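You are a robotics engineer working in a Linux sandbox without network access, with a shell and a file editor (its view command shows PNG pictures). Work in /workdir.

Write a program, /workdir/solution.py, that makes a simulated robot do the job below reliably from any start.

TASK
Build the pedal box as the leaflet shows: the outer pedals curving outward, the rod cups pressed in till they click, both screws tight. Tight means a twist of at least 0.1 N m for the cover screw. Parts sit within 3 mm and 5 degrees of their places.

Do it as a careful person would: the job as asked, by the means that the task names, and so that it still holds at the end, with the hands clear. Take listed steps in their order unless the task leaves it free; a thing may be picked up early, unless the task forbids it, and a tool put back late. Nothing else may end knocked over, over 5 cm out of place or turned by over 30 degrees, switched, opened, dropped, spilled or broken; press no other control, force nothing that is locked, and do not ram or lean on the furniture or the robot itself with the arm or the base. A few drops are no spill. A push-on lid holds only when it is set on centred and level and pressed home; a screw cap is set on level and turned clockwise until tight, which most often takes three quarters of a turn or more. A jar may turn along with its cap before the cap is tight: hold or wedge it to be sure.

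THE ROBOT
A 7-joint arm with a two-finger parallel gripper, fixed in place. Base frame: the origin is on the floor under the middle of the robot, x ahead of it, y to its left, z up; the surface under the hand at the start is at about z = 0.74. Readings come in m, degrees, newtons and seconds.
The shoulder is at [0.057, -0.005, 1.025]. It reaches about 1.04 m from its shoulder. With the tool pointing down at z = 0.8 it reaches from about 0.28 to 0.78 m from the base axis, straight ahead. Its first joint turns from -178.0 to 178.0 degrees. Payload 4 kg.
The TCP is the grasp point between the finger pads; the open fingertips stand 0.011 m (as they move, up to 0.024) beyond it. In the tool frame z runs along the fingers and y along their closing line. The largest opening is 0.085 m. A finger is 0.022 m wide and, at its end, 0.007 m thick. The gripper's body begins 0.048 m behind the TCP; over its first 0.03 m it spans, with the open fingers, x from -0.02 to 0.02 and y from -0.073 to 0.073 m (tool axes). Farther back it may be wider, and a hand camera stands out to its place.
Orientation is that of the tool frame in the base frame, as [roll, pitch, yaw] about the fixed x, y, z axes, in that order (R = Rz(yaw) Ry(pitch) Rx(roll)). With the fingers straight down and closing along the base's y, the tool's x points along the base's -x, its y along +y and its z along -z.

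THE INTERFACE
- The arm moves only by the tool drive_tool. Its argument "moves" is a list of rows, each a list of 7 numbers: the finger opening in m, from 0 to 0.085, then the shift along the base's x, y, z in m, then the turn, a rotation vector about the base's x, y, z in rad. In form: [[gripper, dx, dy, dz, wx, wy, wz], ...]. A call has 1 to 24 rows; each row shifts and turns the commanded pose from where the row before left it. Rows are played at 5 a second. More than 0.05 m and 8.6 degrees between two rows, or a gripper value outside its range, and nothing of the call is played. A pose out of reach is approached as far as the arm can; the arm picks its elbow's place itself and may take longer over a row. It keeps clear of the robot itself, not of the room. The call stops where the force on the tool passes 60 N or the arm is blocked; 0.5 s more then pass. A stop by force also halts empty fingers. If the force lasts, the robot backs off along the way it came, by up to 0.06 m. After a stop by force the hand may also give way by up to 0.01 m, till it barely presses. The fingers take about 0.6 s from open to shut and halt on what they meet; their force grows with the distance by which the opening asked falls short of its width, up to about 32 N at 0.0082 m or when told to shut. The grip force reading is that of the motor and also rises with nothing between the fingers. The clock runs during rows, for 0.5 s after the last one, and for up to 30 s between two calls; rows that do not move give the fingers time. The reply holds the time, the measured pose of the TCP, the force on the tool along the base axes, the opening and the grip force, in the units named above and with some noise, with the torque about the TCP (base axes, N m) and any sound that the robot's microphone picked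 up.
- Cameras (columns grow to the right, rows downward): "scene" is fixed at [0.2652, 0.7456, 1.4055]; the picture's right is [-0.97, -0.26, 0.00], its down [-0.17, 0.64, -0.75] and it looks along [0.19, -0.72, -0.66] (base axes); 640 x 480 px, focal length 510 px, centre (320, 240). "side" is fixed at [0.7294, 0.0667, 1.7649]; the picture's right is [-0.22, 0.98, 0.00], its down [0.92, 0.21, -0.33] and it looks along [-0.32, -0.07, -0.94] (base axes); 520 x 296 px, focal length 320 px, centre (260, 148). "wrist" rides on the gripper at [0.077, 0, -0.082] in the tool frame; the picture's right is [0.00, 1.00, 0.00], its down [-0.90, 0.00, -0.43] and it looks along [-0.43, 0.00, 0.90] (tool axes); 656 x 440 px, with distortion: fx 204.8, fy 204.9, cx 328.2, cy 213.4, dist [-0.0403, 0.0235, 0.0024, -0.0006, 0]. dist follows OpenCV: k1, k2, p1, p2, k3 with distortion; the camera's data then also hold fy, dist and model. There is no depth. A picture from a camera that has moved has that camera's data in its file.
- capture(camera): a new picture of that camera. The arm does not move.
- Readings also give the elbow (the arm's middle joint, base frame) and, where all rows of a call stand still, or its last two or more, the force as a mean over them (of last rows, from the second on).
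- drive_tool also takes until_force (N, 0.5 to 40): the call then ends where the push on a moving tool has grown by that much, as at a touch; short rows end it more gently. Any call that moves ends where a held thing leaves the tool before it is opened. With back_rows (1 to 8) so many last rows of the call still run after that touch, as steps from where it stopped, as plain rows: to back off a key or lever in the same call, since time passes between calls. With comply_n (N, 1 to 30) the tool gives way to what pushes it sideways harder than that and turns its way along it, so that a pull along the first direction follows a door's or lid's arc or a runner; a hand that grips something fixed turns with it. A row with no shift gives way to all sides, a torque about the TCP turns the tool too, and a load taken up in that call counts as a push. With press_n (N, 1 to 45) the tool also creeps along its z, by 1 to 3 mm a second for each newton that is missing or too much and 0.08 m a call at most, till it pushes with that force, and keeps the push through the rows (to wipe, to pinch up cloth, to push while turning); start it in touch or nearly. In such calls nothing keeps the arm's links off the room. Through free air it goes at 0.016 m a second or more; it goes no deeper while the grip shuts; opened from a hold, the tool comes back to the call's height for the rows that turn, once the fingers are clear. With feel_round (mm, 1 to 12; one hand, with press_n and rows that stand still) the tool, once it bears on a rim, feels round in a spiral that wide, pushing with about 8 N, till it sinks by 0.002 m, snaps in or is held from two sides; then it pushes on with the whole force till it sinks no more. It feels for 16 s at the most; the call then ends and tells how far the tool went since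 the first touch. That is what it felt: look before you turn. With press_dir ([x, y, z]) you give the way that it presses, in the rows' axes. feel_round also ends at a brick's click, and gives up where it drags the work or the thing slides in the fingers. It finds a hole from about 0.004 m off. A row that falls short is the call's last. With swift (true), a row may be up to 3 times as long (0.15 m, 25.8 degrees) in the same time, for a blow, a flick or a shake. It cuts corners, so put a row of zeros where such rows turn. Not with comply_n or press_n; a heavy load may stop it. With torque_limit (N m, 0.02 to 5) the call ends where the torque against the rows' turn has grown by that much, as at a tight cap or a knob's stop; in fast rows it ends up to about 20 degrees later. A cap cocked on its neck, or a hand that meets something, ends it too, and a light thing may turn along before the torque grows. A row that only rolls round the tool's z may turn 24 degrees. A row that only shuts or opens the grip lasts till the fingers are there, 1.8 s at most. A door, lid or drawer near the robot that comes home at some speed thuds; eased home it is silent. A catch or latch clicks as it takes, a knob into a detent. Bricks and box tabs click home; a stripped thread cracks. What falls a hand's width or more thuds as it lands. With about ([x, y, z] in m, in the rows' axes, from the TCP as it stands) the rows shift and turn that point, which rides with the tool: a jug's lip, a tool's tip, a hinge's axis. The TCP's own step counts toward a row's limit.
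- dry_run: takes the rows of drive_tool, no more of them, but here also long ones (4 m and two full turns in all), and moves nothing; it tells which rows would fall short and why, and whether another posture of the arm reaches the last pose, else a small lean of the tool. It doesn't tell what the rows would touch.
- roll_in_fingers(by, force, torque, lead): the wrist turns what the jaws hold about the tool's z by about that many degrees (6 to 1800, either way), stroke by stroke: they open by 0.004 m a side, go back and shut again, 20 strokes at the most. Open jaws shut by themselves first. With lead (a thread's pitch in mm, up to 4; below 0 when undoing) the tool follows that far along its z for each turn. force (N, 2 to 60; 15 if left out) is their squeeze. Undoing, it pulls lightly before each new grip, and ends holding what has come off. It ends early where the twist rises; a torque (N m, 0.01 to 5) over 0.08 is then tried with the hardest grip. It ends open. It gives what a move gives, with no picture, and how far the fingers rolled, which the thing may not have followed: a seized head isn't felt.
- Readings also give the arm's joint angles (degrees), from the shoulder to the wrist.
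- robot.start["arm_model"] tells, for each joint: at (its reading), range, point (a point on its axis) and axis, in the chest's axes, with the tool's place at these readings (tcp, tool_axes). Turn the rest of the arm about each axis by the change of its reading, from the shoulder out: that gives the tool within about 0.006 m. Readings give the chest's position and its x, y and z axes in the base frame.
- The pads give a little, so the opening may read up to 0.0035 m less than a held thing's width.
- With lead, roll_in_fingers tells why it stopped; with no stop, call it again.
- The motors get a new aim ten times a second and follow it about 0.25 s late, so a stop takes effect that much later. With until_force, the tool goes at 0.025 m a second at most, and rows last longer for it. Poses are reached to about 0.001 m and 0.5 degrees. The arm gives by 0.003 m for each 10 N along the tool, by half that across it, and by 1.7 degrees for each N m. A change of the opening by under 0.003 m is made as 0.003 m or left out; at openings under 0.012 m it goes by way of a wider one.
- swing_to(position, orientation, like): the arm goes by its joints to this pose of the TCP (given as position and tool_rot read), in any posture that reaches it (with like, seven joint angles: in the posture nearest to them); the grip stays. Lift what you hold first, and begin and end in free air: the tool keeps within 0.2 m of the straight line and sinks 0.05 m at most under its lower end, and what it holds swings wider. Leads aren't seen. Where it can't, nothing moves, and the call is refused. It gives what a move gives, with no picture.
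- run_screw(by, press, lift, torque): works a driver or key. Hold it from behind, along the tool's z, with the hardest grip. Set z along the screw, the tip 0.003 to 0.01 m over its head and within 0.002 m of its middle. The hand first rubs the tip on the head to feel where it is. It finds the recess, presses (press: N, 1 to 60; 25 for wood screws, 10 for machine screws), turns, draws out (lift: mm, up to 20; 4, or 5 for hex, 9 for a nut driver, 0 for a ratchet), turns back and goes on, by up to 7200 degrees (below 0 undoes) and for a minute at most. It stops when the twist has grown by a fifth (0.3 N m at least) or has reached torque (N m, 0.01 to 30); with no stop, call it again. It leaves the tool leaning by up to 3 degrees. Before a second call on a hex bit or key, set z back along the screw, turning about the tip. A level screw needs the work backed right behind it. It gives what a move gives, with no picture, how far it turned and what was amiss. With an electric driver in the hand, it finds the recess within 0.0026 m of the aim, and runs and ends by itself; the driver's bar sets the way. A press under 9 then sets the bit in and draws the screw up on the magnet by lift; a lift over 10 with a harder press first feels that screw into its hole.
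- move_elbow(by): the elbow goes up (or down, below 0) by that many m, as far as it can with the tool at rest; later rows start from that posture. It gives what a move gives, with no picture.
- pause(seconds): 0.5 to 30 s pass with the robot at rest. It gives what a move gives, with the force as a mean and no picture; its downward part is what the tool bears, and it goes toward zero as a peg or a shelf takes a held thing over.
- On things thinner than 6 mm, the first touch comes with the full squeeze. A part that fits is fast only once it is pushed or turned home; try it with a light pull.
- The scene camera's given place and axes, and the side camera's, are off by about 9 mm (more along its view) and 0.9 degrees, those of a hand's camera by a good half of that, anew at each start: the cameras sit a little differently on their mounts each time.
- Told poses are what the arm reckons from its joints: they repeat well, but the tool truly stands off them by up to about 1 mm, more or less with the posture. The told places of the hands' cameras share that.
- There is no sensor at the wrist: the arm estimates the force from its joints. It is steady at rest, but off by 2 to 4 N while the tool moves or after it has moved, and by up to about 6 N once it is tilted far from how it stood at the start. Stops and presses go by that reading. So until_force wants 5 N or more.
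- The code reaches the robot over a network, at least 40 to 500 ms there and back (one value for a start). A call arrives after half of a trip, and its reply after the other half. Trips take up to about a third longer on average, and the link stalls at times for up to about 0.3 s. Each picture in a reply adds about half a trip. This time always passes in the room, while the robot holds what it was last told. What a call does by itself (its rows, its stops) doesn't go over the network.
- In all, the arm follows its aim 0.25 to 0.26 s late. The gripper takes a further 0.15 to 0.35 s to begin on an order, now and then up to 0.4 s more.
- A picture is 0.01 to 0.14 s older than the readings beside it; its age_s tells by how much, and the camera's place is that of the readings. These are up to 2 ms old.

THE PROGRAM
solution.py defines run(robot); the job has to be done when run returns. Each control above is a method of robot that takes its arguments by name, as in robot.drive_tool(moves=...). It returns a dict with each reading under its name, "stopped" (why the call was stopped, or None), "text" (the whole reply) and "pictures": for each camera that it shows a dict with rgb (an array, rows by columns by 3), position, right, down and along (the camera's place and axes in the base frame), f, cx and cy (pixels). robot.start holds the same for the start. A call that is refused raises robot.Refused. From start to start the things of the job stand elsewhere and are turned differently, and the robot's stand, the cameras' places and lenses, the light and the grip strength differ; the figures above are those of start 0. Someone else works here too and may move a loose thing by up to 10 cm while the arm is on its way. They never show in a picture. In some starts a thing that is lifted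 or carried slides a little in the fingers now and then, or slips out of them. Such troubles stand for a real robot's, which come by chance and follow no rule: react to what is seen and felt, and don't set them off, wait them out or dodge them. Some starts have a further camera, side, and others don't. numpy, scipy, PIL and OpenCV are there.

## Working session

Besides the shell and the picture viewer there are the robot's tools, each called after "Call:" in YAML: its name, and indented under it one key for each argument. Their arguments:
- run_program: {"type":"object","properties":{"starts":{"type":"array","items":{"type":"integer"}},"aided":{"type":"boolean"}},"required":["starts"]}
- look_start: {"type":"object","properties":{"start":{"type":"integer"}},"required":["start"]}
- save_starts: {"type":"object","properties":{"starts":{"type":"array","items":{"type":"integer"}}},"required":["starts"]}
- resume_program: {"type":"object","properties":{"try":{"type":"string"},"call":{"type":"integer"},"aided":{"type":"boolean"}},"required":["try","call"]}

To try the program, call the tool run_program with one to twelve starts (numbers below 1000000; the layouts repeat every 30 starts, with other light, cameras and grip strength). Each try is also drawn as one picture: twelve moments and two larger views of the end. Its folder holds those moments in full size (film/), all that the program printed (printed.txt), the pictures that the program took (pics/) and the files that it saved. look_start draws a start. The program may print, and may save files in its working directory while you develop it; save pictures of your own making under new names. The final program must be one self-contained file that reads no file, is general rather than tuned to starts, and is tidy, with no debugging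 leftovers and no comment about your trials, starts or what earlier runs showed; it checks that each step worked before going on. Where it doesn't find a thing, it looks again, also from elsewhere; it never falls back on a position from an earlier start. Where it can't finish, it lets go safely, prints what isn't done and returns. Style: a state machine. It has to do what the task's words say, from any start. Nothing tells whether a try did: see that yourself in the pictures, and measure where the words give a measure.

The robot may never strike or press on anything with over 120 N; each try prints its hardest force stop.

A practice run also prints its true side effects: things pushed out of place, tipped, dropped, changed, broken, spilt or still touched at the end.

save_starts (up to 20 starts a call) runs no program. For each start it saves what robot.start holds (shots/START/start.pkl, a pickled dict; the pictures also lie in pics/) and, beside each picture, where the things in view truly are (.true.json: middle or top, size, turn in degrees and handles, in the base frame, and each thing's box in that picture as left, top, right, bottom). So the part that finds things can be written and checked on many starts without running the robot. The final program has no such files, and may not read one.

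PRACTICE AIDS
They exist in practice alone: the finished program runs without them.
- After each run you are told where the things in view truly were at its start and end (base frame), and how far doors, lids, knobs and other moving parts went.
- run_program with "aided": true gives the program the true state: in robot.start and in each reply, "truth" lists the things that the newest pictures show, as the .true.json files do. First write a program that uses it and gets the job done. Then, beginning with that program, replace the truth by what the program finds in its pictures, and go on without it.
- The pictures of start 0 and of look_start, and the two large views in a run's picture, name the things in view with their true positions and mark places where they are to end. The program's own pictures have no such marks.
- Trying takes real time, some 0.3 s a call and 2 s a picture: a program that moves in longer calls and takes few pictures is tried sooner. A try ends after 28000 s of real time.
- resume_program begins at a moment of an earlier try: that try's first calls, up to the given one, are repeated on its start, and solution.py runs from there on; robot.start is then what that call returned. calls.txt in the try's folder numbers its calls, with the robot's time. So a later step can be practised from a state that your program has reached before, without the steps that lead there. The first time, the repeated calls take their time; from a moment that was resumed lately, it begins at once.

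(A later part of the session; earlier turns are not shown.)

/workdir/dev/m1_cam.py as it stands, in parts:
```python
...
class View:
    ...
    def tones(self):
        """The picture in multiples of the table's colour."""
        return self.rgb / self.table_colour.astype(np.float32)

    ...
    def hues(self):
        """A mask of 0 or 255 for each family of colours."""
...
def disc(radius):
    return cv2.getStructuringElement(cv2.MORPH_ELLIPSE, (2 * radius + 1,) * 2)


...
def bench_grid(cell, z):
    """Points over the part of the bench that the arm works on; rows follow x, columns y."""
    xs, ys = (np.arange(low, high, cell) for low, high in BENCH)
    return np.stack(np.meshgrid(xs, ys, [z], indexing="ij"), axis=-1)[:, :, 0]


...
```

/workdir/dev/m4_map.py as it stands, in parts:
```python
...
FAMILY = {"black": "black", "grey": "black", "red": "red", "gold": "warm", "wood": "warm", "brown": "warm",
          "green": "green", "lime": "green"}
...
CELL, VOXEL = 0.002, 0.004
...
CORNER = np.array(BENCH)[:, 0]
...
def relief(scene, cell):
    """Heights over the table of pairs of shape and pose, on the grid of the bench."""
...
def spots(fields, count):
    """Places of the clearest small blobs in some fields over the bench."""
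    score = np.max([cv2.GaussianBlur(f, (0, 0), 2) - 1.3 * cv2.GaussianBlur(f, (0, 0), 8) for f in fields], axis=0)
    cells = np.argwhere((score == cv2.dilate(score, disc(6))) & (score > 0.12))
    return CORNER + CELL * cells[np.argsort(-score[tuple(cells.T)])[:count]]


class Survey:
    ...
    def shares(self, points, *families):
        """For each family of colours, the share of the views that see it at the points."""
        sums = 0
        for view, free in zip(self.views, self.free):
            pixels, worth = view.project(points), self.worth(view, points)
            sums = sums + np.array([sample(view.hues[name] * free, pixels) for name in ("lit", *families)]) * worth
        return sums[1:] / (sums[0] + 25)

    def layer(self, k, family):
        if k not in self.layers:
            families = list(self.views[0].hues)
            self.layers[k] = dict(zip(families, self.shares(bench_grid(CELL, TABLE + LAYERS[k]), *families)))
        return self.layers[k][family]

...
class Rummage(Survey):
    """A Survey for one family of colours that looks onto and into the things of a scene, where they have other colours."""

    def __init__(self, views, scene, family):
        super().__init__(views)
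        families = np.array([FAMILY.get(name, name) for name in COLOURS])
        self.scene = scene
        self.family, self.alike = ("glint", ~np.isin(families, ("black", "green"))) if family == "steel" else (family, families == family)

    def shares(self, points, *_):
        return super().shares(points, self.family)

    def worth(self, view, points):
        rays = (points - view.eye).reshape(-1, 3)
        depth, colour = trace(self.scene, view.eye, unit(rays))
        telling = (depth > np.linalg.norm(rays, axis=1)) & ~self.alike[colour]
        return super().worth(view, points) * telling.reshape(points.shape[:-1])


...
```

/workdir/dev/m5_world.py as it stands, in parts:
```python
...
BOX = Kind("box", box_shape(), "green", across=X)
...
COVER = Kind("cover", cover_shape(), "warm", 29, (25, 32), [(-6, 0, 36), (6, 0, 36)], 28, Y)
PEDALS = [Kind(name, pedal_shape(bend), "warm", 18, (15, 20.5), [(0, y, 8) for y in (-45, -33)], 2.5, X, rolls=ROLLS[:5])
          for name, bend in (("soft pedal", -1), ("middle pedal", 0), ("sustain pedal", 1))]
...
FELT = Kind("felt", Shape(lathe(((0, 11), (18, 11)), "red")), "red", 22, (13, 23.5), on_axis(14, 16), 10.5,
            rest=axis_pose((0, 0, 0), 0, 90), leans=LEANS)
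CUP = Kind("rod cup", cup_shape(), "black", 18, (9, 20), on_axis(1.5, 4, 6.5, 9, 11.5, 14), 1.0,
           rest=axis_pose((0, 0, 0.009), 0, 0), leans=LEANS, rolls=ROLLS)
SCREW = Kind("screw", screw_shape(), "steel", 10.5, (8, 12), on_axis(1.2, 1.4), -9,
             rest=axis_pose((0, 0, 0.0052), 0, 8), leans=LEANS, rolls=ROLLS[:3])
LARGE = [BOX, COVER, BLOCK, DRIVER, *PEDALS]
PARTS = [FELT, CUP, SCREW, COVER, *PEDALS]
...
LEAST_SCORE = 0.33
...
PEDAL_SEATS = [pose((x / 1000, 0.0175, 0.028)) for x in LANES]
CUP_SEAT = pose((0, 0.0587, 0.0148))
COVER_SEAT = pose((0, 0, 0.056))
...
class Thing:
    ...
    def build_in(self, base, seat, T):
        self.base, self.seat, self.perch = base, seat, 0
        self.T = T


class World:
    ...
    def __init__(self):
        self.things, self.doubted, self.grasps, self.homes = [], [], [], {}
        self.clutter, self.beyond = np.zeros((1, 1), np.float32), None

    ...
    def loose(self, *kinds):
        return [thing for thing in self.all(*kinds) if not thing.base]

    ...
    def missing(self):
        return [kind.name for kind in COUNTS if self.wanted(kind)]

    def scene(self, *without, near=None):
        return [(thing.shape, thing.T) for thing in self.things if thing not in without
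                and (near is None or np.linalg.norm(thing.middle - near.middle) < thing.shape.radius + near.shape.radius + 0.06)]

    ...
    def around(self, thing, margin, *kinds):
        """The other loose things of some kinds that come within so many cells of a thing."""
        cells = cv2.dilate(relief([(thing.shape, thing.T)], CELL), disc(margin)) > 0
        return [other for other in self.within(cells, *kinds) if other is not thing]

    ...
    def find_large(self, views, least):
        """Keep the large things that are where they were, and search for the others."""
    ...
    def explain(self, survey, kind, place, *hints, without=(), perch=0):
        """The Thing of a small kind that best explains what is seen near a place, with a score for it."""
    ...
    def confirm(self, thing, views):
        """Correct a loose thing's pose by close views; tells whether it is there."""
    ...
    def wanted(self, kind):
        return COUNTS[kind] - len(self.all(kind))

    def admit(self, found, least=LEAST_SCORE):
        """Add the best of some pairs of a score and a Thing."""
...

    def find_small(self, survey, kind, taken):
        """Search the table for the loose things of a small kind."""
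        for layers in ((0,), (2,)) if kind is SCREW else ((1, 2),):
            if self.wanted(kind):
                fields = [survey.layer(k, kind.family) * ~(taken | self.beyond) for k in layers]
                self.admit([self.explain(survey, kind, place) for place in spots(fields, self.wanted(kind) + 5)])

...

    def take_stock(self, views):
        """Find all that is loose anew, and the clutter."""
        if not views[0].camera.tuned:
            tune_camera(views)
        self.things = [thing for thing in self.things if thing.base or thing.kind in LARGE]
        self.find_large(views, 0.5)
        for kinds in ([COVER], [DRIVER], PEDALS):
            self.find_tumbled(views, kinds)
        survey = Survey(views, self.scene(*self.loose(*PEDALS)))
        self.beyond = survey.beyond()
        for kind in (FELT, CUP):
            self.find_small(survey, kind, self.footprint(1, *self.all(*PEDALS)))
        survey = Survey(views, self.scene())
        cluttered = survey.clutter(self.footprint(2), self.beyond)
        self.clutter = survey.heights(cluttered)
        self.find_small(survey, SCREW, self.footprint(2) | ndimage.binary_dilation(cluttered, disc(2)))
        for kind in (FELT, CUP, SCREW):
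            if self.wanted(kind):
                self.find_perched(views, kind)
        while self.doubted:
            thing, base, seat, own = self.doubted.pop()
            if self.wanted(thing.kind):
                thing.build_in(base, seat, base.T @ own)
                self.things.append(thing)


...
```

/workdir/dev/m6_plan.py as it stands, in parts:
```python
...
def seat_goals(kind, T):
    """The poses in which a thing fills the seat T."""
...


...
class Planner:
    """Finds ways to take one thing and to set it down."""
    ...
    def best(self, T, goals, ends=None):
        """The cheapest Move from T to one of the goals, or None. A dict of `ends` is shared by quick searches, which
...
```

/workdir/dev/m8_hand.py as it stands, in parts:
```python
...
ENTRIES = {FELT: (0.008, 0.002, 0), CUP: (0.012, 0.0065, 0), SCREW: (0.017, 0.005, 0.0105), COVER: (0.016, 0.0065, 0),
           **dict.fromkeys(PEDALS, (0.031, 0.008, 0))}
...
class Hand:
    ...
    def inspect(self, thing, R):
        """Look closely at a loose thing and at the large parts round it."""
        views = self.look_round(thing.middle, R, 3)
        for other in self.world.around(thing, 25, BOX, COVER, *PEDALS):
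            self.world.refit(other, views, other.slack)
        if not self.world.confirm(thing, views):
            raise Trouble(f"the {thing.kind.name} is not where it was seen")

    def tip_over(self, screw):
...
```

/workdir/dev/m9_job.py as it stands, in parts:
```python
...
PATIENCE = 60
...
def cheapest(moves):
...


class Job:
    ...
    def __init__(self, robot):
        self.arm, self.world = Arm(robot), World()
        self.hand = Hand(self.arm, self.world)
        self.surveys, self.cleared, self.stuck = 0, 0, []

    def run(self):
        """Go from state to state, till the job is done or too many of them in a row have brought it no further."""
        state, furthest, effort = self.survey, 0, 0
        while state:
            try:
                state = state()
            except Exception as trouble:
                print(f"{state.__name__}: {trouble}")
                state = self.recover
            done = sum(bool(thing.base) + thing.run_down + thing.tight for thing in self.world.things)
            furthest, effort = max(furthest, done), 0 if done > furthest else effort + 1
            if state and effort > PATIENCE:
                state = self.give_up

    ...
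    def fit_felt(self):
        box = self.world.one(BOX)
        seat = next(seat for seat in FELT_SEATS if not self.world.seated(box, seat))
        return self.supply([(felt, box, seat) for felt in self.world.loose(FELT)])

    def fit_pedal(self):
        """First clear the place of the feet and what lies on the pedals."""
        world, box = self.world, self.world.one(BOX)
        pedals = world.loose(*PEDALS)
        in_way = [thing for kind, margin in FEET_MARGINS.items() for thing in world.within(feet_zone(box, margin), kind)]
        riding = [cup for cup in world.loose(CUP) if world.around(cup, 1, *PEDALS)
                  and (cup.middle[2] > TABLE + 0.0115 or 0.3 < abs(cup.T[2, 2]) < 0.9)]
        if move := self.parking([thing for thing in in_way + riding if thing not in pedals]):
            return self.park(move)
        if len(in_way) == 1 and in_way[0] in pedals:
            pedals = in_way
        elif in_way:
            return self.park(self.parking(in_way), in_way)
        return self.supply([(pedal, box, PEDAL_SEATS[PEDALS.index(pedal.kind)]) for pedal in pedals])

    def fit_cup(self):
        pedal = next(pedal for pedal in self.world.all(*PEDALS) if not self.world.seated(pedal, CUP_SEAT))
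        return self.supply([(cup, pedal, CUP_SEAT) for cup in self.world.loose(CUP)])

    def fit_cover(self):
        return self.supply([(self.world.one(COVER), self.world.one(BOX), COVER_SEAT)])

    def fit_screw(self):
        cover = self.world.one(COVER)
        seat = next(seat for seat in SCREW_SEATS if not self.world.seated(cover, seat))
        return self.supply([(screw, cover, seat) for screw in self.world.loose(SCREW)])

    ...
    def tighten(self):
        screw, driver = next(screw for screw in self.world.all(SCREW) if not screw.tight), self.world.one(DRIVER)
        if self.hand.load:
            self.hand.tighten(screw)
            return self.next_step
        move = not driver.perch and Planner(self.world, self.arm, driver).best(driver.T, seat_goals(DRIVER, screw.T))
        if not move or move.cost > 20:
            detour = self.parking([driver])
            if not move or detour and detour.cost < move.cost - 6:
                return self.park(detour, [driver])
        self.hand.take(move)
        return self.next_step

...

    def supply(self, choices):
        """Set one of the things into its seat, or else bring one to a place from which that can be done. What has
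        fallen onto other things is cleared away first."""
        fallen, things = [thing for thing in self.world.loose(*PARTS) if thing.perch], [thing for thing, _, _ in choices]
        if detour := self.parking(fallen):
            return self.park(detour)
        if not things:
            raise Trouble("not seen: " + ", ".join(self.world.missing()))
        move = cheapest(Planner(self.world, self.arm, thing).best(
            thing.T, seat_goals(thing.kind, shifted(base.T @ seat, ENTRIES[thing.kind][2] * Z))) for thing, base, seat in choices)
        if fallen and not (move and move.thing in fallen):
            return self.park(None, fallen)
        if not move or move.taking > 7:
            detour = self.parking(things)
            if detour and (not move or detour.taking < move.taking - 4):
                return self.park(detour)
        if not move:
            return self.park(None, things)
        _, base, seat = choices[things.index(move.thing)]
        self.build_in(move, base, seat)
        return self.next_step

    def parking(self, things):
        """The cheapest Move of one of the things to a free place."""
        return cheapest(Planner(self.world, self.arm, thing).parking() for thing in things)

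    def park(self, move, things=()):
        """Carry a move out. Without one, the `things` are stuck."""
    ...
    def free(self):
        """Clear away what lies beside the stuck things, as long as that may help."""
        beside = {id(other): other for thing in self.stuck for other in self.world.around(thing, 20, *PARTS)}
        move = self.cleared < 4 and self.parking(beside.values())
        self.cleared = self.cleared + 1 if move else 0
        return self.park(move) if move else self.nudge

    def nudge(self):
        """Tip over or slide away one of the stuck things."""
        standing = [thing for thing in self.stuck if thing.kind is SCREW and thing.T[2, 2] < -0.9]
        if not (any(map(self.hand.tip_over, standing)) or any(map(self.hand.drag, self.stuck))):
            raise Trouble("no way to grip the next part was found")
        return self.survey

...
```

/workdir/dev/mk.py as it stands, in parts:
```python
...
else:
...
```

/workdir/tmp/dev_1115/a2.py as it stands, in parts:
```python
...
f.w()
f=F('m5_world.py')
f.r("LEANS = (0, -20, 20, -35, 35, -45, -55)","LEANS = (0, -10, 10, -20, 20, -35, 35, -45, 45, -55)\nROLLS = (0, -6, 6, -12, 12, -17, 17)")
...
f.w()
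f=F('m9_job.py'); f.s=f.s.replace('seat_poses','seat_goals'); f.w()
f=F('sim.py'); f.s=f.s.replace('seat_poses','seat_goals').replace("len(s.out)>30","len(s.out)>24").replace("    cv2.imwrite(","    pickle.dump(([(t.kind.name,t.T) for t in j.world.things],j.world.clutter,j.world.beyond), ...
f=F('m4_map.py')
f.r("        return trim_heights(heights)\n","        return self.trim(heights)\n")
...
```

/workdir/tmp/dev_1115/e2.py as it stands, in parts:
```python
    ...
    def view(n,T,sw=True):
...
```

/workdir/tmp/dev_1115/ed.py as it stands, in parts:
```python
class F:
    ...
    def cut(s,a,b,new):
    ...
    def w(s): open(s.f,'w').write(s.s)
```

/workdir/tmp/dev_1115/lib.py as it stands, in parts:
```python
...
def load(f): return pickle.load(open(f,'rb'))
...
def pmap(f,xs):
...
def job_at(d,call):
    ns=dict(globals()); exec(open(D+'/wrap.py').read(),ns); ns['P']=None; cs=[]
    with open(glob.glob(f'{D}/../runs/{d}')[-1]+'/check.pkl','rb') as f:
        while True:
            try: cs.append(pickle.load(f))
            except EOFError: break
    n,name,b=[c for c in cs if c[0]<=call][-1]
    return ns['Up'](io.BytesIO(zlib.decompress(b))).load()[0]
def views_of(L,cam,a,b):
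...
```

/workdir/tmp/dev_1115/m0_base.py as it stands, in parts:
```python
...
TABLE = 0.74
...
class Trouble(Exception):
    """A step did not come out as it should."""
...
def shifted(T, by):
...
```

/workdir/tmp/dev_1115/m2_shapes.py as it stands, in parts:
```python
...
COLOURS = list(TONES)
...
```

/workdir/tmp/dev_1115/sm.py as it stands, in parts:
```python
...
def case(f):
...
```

View /workdir/tmp/a.png

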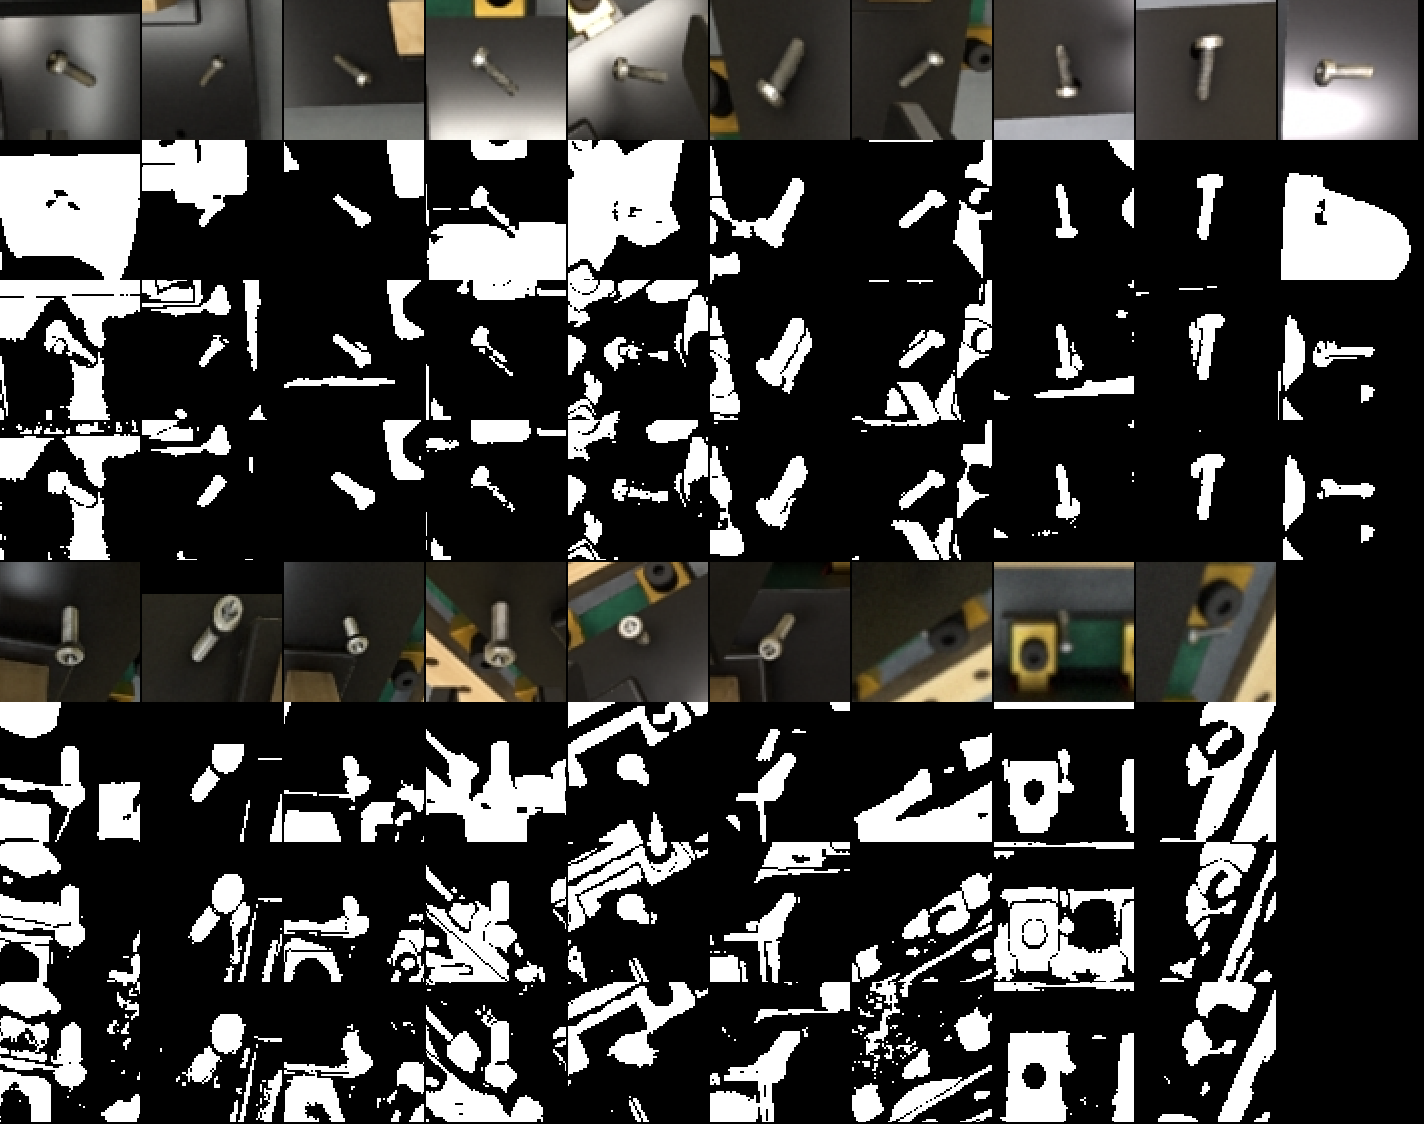

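```bash
cd /workdir/dev; cat > x2.py <<'EOF'
from sm import *
import lib
def masks(v):
    r,g,b=cv2.GaussianBlur(v.tones,(0,0),.6).transpose(2,0,1)+.01
    med=lambda x,k:cv2.medianBlur(np.minimum(x*100,255).astype(np.uint8),k)/100+.005
    mr,mb=med(r,31),med(b,31); m2=med(r,25)
    op=cv2.morphologyEx(r,cv2.MORPH_TOPHAT,np.ones((21,21)))
    one=np.ones(r.shape,bool)
    return {'A':(v.hues['glint']>0,one),'A2':(v.hues['glint']>0,mr<.5),'B':(r-mr>.04+.14*mr,one),'B2':(r-mr>.04+.14*mr,mr<.5),'B3':(r>1.3*mr,mr<.6),'C':((r-mr>.04+.14*mr)|(r/b-mr/mb>.1),one),'T':(op>.12,mr<.5)}
def one(f):
    j,odd,V=case(f'../tmp/sm_{f}.pkl'); w=j.world; ps=[np.array(t['centre']) for t in odd if t['name']=='cover screw' and t['centre'][2]>.755]
    w.things=[t for t in w.things if t.base or t.kind in LARGE]; w.find_large(V,.5); w.things=[t for t in w.things if t.kind is not SCREW or min(np.linalg.norm(t.middle-p) for p in ps)>.02]
    M=[masks(v) for v in V]; o=f.ljust(13); kind=SCREW
    for name in M[0]:
        for v,m in zip(V,M): v.hues['glint']=m[name][0]*v.open*np.uint8(255)
        survey,radius=Rummage(V,w.scene(),'steel'),kind.width/2.2; survey.free=[m[name][1] for m in M]
        perches=cv2.dilate(relief(w.scene(),CELL),disc(1)); field,near,places=np.zeros_like(perches),cv2.dilate(perches,disc(6))>0,[]
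        for height in (radius,.022):
            field[near]=survey.shares(bench_grid(CELL,TABLE+height)[near]+np.outer(perches[near],Z),'steel')[0]; places.append(list(spots([field.clip(0,1)],40)))
        o+=f' |{name}'
        for p in ps:
            rk=min([(i,k) for k,pl in enumerate(places) for i,q in enumerate(pl) if np.linalg.norm(q-p[:2])<.013]+[(99,0)]); q=places[rk[1]][rk[0]] if rk[0]<99 else p[:2]
            sc,th=w.explain(survey,kind,q,perch=perches[tuple(((q-CORNER)/CELL).round().astype(int))]+1e-4); o+=f' {rk[0]}:{sc:.2f}'
    return o
pmap(one,['040_166_507','040_166_573','040_166_1106','040_166_1166','034_138_1065','034_138_1141','038_153_1154','038_153_1214','038_155_1183','038_155_1362','039_154_1691','038_157_1682','038_157_1742','038_157_1923'])
EOF
time python x2.py
```

```text
040_166_507   |A 9:0.48 |A2 0:0.53 |B 4:0.36 |B2 0:0.51 |B3 0:0.46 |C 0:0.45 |T 0:0.53
040_166_573   |A 1:0.51 |A2 0:0.53 |B 0:0.48 |B2 0:0.52 |B3 0:0.50 |C 0:0.47 |T 0:0.54
040_166_1106  |A 99:0.36 |A2 0:0.46 |B 4:0.28 |B2 0:0.45 |B3 0:0.43 |C 0:0.38 |T 0:0.46
040_166_1166  |A 18:0.35 |A2 1:0.47 |B 6:0.27 |B2 0:0.49 |B3 0:0.46 |C 3:0.39 |T 0:0.50
034_138_1065  |A 4:0.51 |A2 0:0.57 |B 0:0.47 |B2 0:0.56 |B3 0:0.57 |C 0:0.53 |T 0:0.57
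034_138_1141  |A 0:0.70 |A2 0:0.72 |B 0:0.67 |B2 0:0.73 |B3 0:0.73 |C 0:0.67 |T 0:0.74
038_153_1154  |A 4:0.44 |A2 0:0.51 |B 0:0.47 |B2 0:0.51 |B3 0:0.51 |C 0:0.42 |T 0:0.51
038_153_1214  |A 9:0.40 |A2 0:0.47 |B 0:0.53 |B2 0:0.49 |B3 0:0.48 |C 1:0.41 |T 0:0.49
038_155_1183  |A 0:0.55 |A2 0:0.55 |B 0:0.55 |B2 0:0.54 |B3 0:0.54 |C 0:0.50 |T 0:0.55
038_155_1362  |A 1:0.60 11:0.42 |A2 0:0.60 6:0.41 |B 0:0.60 2:0.39 |B2 0:0.59 1:0.39 |B3 0:0.59 1:0.39 |C 0:0.52 3:0.42 |T 0:0.59 3:0.41
039_154_1691  |A 0:0.56 |A2 0:0.55 |B 0:0.60 |B2 0:0.59 |B3 0:0.60 |C 0:0.50 |T 0:0.55
038_157_1682  |A 0:0.26 |A2 1:0.24 |B 0:0.21 |B2 0:0.21 |B3 0:0.21 |C 0:0.25 |T 1:0.26
038_157_1742  |A 1:0.38 |A2 1:0.40 |B 1:0.28 |B2 1:0.37 |B3 1:0.35 |C 1:0.27 |T 2:0.36
038_157_1923  |A 0:0.32 |A2 1:0.29 |B 1:0.28 |B2 0:0.29 |B3 0:0.27 |C 1:0.32 |T 1:0.31
real	1m2.113s
user	1m58.225s
sys	0m0.512s
```

```bash
cd /workdir/dev; cat > e.py <<'EOF'
from ed import F
f=F('m4_map.py')
f.cut('''    """A Survey for one family of colours that looks onto''','''    def shares(self, points, *_):''','''    """A Survey for one family of colours that looks onto and into the things of a scene, where they have other colours.
    Steel shows only as a glint on what is dark, and not in the glare on it."""

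    def __init__(self, views, scene, family):
        super().__init__(views)
        families = np.array([FAMILY.get(name, name) for name in COLOURS])
        self.scene, self.family, self.alike = scene, family, families == family
        if family == "steel":
            self.family, self.alike = "glint", ~np.isin(families, ("black", "green"))
            self.free = [cv2.medianBlur((view.tones[..., 0] < 0.5).astype(np.uint8), 41) > 0 for view in views]

''')
f.w()
f=F('m5_world.py')
f.r('self.things, self.doubted, self.grasps, self.homes = [], [], [], {}','self.things, self.doubted, self.grasps, self.letdowns, self.homes = [], [], [], [], {}')
f.cut('    def find_small(self','    def take_stock','''    def trust(self, thing):
        """How far a sighting counts: less at a place where one has come to nothing before."""
        return 0.7 ** sum(math.dist(place, thing.middle) < 0.02 for place in self.letdowns)

    def find_small(self, survey, kind, taken):
        """Search for the loose things of a small kind, on the table first."""
        found = []
        for layers in ((0,), (2,), ()) if kind is SCREW else ((1, 2), ()):
            if self.wanted(kind):
                fields = [survey.layer(k, kind.family) * ~(taken | self.beyond) for k in layers]
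                found += ([self.explain(survey, kind, place) for place in spots(fields, self.wanted(kind) + 5)]
                          if layers else self.find_perched(survey.views, kind))
                self.admit([(score * self.trust(thing), thing) for score, thing in found])
        self.admit([(score * self.trust(thing), thing) for score, thing in found if score > LEAST_SCORE], 0)

    def find_perched(self, views, kind):
        """Pairs of a score and a Thing, for the places where a small thing may have fallen onto or into others."""
        survey, radius = Rummage(views, self.scene(), kind.family), kind.width / 2.2
        perches = cv2.dilate(relief(self.scene(), CELL), disc(round(radius / CELL / 2)))
        field, near, places = np.zeros_like(perches), cv2.dilate(perches, disc(6)) > 0, []
        for height in (radius, 0.022) if kind is SCREW else (radius,):
            field[near] = survey.shares(bench_grid(CELL, TABLE + height)[near] + np.outer(perches[near], Z), kind.family)[0]
            places += list(spots([field.clip(0, 1)], self.wanted(kind) + 6))
        return [self.explain(survey, kind, place, perch=perches[tuple(((place - CORNER) / CELL).round().astype(int))] + 1e-4)
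                for place in places]

''')
f.r('''        for kind in (FELT, CUP, SCREW):
            if self.wanted(kind):
                self.find_perched(views, kind)
''','')
f.w()
f=F('m8_hand.py')
f.r('''        if not self.world.confirm(thing, views):
''','''        if not self.world.confirm(thing, views):
            self.world.letdowns.append(thing.middle)
''')
f.w()
f=F('m9_job.py')
f.r('''            raise Trouble("no way to grip''','''            self.world.letdowns += [thing.middle for thing in self.stuck]
            raise Trouble("no way to grip''')
f.r('self.surveys, self.cleared, self.stuck = 0, 0, []','self.effort, self.surveys, self.cleared, self.stuck = 0, 0, 0, []')
f.r('state, furthest, effort = self.survey, 0, 0','state, furthest = self.survey, 0')
f.r('furthest, effort = max(furthest, done), 0 if done > furthest else effort + 1','furthest, self.effort = max(furthest, done), 0 if done > furthest else self.effort + 1')
f.r('if state and effort > PATIENCE','if state and self.effort > PATIENCE')
f.r('''        if not move or move.cost > 20:
''','''        if not move or move.cost > 20 and self.effort < PATIENCE / 3:
''')
f.cut('''        fallen, things = [thing for thing in self.world''','''    def parking(self, things):''','''        def seating(thing, T):
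            base, seat = seats[thing]
            goals = seat_goals(thing.kind, shifted(base.T @ seat, ENTRIES[thing.kind][2] * Z))
            return Planner(self.world, self.arm, thing).best(T, goals)

        fallen = [thing for thing in self.world.loose(*PARTS) if thing.perch]
        if detour := self.parking(fallen):
            return self.park(detour)
        if not seats:
            raise Trouble("not seen: " + ", ".join(self.world.missing()))
        move = cheapest(seating(thing, thing.T) for thing in seats)
        if fallen and not (move and move.thing in fallen):
            return self.park(None, fallen)
        if not move:
            return self.park(self.parking(seats), list(seats))
        if move.taking > 7 and self.effort < PATIENCE / 3 and (detour := self.parking(seats)):
            onward = seating(detour.thing, detour.goal)
            if onward and detour.taking < move.taking - 4 and onward.cost < move.cost - 3:
                return self.park(detour)
        self.build_in(move, *seats[move.thing])
        return self.next_step

''')
f.r('''    def supply(self, choices):
        """Set one of the things into its seat, or else bring one to a place from which that can be done. What has
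        fallen onto other things is cleared away first."""''','''    def supply(self, seats):
        """Set one of some things into its seat, given as its base and its pose on that, or else bring one to a place
        from which that can be done. What has fallen onto other things is cleared away first."""''')
f.r('self.supply([(felt, box, seat) for felt in self.world.loose(FELT)])','self.supply({felt: (box, seat) for felt in self.world.loose(FELT)})')
f.r('self.supply([(pedal, box, PEDAL_SEATS[PEDALS.index(pedal.kind)]) for pedal in pedals])','self.supply({pedal: (box, PEDAL_SEATS[PEDALS.index(pedal.kind)]) for pedal in pedals})')
f.r('self.supply([(cup, pedal, CUP_SEAT) for cup in self.world.loose(CUP)])','self.supply({cup: (pedal, CUP_SEAT) for cup in self.world.loose(CUP)})')
f.r('self.supply([(self.world.one(COVER), self.world.one(BOX), COVER_SEAT)])','self.supply({self.world.one(COVER): (self.world.one(BOX), COVER_SEAT)})')
f.r('self.supply([(screw, cover, seat) for screw in self.world.loose(SCREW)])','self.supply({screw: (cover, seat) for screw in self.world.loose(SCREW)})')
f.r('''        beside = {id(other): other for thing in self.stuck for other in self.world.around(thing, 20, *PARTS)}
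        move = self.cleared < 3''' if False else '''        beside = {id(other): other for thing in self.stuck for other in self.world.around(thing, 20, *PARTS)}
        move = self.cleared < 4 and self.parking(beside.values())''','''        beside = dict.fromkeys(other for thing in self.stuck for other in self.world.around(thing, 20, *PARTS))
        move = self.cleared < 4 and self.parking(beside)''')
f.w()
F('lib.py').r('''    return ns['Up'](io.BytesIO(zlib.decompress(b))).load()[0]''','''    j=ns['Up'](io.BytesIO(zlib.decompress(b))).load()[0]; j.world.__dict__.setdefault('letdowns',[]); j.__dict__.update({k:0 for k in ('effort','cleared') if k not in j.__dict__}); return j''').w()
EOF
python e.py; cp ../tmp/sim.txt ../tmp/sim_old.txt; time python sm.py | cut -c1-130
```

```text
029_5_432 | rod cup z0.791 t64 s0.54 e1 t63 park2 
032_23_191 | felt z0.759 t0 s1.08 e3 t5 park3 
034_132_215 | felt z0.765 t0 s0.98 e1 t0 park0 
034_136_306 | felt z0.759 t0 s1.06 e2 t7 park6 
034_138_1065 | screw z0.816 t83 s0.56 e1 t82 park3 
034_138_1141 | screw z0.816 t83 s0.72 e2 t82 park3 
038_152_149 | felt z0.763 t117 s0.77 e1 t65 park24 
038_152_239 | felt z0.763 t117 s0.76 e3 t52 park16 
038_153_1154 | screw z0.824 t0 s0.51 e1 t0 park2 
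038_153_1214 | screw z0.824 t0 s0.47 e1 t0 park2 
038_153_145 | felt z0.805 t0 s1.07 e1 t0 park1 
038_153_735 | rod cup z0.794 t0 s0.79 e0 t0 park3 
038_154_149 | felt z0.765 t0 s0.83 e1 t0 drag 
038_154_468 | felt z0.765 t0 s0.99 e1 t0 drag 
038_155_1183 | screw z0.824 t0 s0.55 e1 t0 park2 
038_155_1243 | screw z0.824 t0 s0.51 e1 t0 park2 
038_155_1362 | screw z0.824 t0 s0.60 e1 t0 park2 | screw z0.771 t82 s0.41 e3 t82 drag 
038_155_1422 | screw z0.824 t0 s0.54 e1 t0 park2 | screw z0.771 t82 s0.00 MISS ['screw']
038_155_609 | rod cup z0.794 t0 s0.39 e5 t165 park6 
038_155_749 | rod cup z0.774 t0 s0.81 e1 t0 park1 
038_156_144 | felt z0.763 t117 s0.81 e5 t8 park7 
038_156_980 | rod cup z0.808 t0 s0.78 e1 t0 park0 
038_157_1222 | rod cup z0.794 t0 s0.60 e0 t0 park0 
038_157_1682 | screw z0.771 t79 s0.25 MISS ['screw']
038_157_1742 | screw z0.771 t79 s0.39 e3 t82 drag 
038_157_1863 | screw z0.752 t0 s0.51 e0 t0 park1 | screw z0.771 t79 s0.34 e4 t82 drag 
038_157_1923 | screw z0.752 t0 s0.45 e1 t0 park1 | screw z0.771 t79 s0.31 MISS ['screw']
038_157_204 | felt z0.765 t0 s1.10 e2 t0 park7 
038_157_362 | felt z0.763 t63 s0.75 e4 t17 park3 
039_152_1067 | screw z0.752 t0 s0.42 e1 t0 drag 
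039_152_1188 | screw z0.752 t0 s0.43 e1 t0 drag | screw z0.752 t0 s0.53 e1 t0 park1 
039_152_1327 | screw z0.752 t0 s0.47 e1 t0 drag 
039_152_240 | felt z0.769 t154 s0.77 e2 t26 park1 
039_152_651 | rod cup z0.774 t0 s0.82 e1 t0 park1 
039_154_1091 | rod cup z0.808 t0 s0.39 e1 t23 park0 multiprocessing.pool.RemoteTraceback: 
"""
Traceback (most recent call last):
  File "/workdir/dev/sm.py", line 23, in one
    o+=f"e{e*1000:.0f} t{math.degrees(math.acos(th.T[2,2])):.0f} "
                                      ~~~~~~~~~^^^^^^^^^^^
ValueError: math domain error
"""

The above exception was the direct cause of the following exception:

Traceback (most recent call last):
  File "/workdir/dev/sm.py", line 29, in <module>
    else: pmap(one,sorted(f for p in sys.argv[1:] or [''] for f in glob.glob('../tmp/sm_'+p+'*')))
          ~~~~^^^^^^^^^^^^^^^^^^^^^^^^^^^^^^^^^^^^^^^^^^^^^^^^^^^^^^^^^^^^^^^^^^^^^^^^^^^^^^^^^^^^
  File "/workdir/dev/lib.py", line 33, in pmap
    for r in p.imap(f,xs): print(r,flush=True)
             ~~~~~~^^^^^^
ValueError: math domain error

real	3m44.841s
user	7m22.518s
sys	0m1.064s
```

```bash
cd /workdir/dev; sed -i 's/math.acos(th.T\[2,2\])/math.acos(np.clip(th.T[2,2],-1,1))/' sm.py; python sm.py 039_154_1[67] 039_158 039_159 040 | cut -c1-130; python t.py small | cut -c1-110 | awk '{printf "%s; ", $0}' | cut -c1-1500; echo
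```

```text
039_154_1691 | screw z0.824 t0 s0.56 e1 t0 park2 
039_154_1771 | screw z0.824 t0 s0.50 e1 t0 park1 
039_158_1248 | screw z0.824 t0 s0.52 e2 t0 park2 
039_158_1336 | screw z0.816 t82 s0.42 e2 t82 park3 
039_159_1131 | rod cup z0.795 t9 s0.00 MISS 
039_159_1317 | rod cup z0.795 t9 s0.51 e1 t12 park2 
039_159_141 | felt z0.763 t151 s0.91 e3 t0 park4 
039_159_1777 | screw z0.752 t0 s0.42 e1 t0 drag 
039_159_2007 | screw z0.752 t180 s0.57 e0 t180 drag 
039_159_2079 | screw z0.752 t180 s0.60 e1 t180 drag ['screw']
040_162_697 | rod cup z0.791 t90 s0.60 e1 t90 park27 
040_166_1106 | screw z0.816 t82 s0.46 e2 t82 park4 
040_166_1166 | screw z0.816 t82 s0.00 MISS 
040_166_507 | screw z0.76 t82 s0.52 e2 t82 park3 
040_166_573 | screw z0.76 t82 s0.00 MISS 
0 7s 0.58/0.17 0.67/0.27 0.47/0.13 ; 1 9s 0.77/0.15 0.54/0.20 0.61/0.16 ; 2 7s 0.57/0.11 0.56/0.20 0.45/0.30 ; 3 8s 0.73/0.18 0.55/0.28 0.66/0.28 ; 4 7s 0.82/0.16 0.67/0.21 0.60/0.25 ; 5 8s 0.70/0.20 0.63/0.28 0.47/0.13 ; 6 8s 0.78/0.17 0.54/0.21 0.53/0.05 ; 7 8s 0.79/0.20 0.49/0.24 0.50/0.09 ; 8 9s 0.73/0.17 0.52/0.24 0.64/0.09 ; 9 8s 0.76/0.16 0.58/0.20 0.49/0.24 ; 10 8s 0.71/0.20 0.45/0.26 0.59/0.00 ; 11 7s 0.86/0.16 0.41/0.25 0.58/0.08 ; 12 7s 0.76/0.17 0.57/0.25 0.60/0.29 ; 13 8s 0.76/0.18 0.62/0.30 0.44/0.19 ; 14 9s 0.66/0.17 0.53/0.20 0.55/0.25 ; 15 7s 0.76/0.18 0.55/0.12 0.61/0.07 ; 16 8s 0.78/0.15 0.56/0.02 0.48/0.14 ; 17 9s 0.72/0.18 0.49/0.17 0.50/0.25 ; 18 8s 0.52/0.19 0.58/0.23 0.59/0.20 ; 19 8s 0.75/0.17 0.67/0.24 0.43/0.12 ; 20 7s 0.71/0.19 0.52/0.25 0.53/0.21 ; 21 7s 0.79/0.19 0.64/0.25 0.47/0.08 ; 22 8s 0.72/0.14 0.52/0.23 0.61/0.13 ; 23 7s 0.64/0.15 0.44/0.19 0.59/0.18 ; 24 7s 0.67/0.16 0.71/0.25 0.47/0.17 ; 25 7s 0.63/0.19 0.58/0.11 0.68/0.10 ; 26 8s 0.67/0.22 0.69/0.30 0.47/0.22 ; 27 7s 0.64/0.18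 0.53/0.24 0.66/0.00 ; 28 8s 0.76/0.12 0.57/0.18 0.57/0.33 ; 29 7s 0.79/0.18 0.50/0.23 0.60/0.07 ; 
```

```bash
cd /workdir/dev; python sim.py > ../tmp/sim.txt; grep -c . ../tmp/sim.txt; grep -E "TROUBLE" ../tmp/sim.txt | cut -c1-330; diff <(cut -d' ' -f1,3- ../tmp/sim_old.txt) <(cut -d' ' -f1,3- ../tmp/sim.txt) | grep '^[<>]' | cut -c1-260
```

```text
30
< 7 felt:7/5 felt:1/5 felt:1/5 Pscre:4 soft:0/2 midd:8/2(0,0,r-12) sust:24/2(0,0,r-12) rod :3/3 Prod :1 rod :2/3 Prod :0 rod :2/3 cove:0/0 scre:2/2 Pscre:0 scre:3/2 drv:0/3(273,-52) 110+110:0 80+80:2 home
< 8 felt:4/5 felt:1/5 felt:1/5 Prod :1 Prod :1 soft:0/2 sust:0/2 midd:8/2(0,0,r-12) rod :2/3 rod :2/3 Prod :0 rod :2/3 cove:0/0 Pscre:1 scre:2/2 Pscre:1 scre:2/2 drv:2/4(278,-46) 90+90:1 90+90:1 home
> 7 felt:7/5 felt:1/5 felt:1/5 Pscre:4 soft:0/2 midd:8/2(0,0,r-12) FREE Pscre:1 FREE Prod :15(10,20,r12) sust:0/2 rod :2/3 rod :3/4 rod :3/6 cove:0/0 scre:4/2 Pscre:0 scre:3/2 drv:0/3(273,-52) 110+110:0 80+80:2 home
> 8 felt:4/5 felt:1/5 felt:2/5 Prod :1 Prod :1 soft:0/2 sust:0/2 midd:8/2(0,0,r-12) rod :2/3 rod :2/3 Prod :0 rod :2/3 cove:0/0 Pscre:1 scre:2/2 Pscre:1 scre:2/2 drv:2/4(278,-46) 90+90:1 90+90:1 home
< 20 felt:2/5 felt:2/5 felt:2/5 Prod :1 Psust:0 midd:8/2(359,0,r-12) soft:1/2 sust:1/2 rod :2/3 Prod :0 rod :2/3 Prod :7(328,-10) rod :2/3 cove:0/0 scre:3/2 Pscre:1 scre:2/2 Pscre:0 drv:0/2(260,-56) 110+110:0 90+90:1 own Pscre:0
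> 20 felt:2/5 felt:2/5 felt:2/5 Prod :1 Psust:0 midd:8/2(359,0,r-12) soft:1/2 sust:1/2 rod :2/3 Prod :0 rod :2/3 Prod :7(328,-10) rod :2/3 cove:0/0 scre:3/2 Pscre:1 scre:3/2 Pscre:0 drv:0/2(260,-56) 110+110:0 90+90:1 own Pscre:0
< 29 felt:2/5 felt:2/2 felt:2/2 Prod :2 Pscre:1 soft:0/2 sust:0/2 midd:5/2 rod :2/3 rod :3/4 Prod :2 rod :2/4 cove:0/0 scre:2/2 Pscre:1 scre:3/2 drv:2/1(273,-52) 110+110:0 110+110:0 home
> 29 felt:2/5 felt:2/2 felt:2/2 Prod :1 Pscre:1 soft:0/2 sust:0/2 midd:5/2 rod :2/3 rod :3/4 Prod :2 rod :2/4 cove:0/0 scre:2/2 Pscre:1 scre:3/2 drv:2/1(273,-52) 110+110:0 110+110:0 home
```

```bash
cd /workdir/dev; python mk.py t=14
```

```text
(no output)
```

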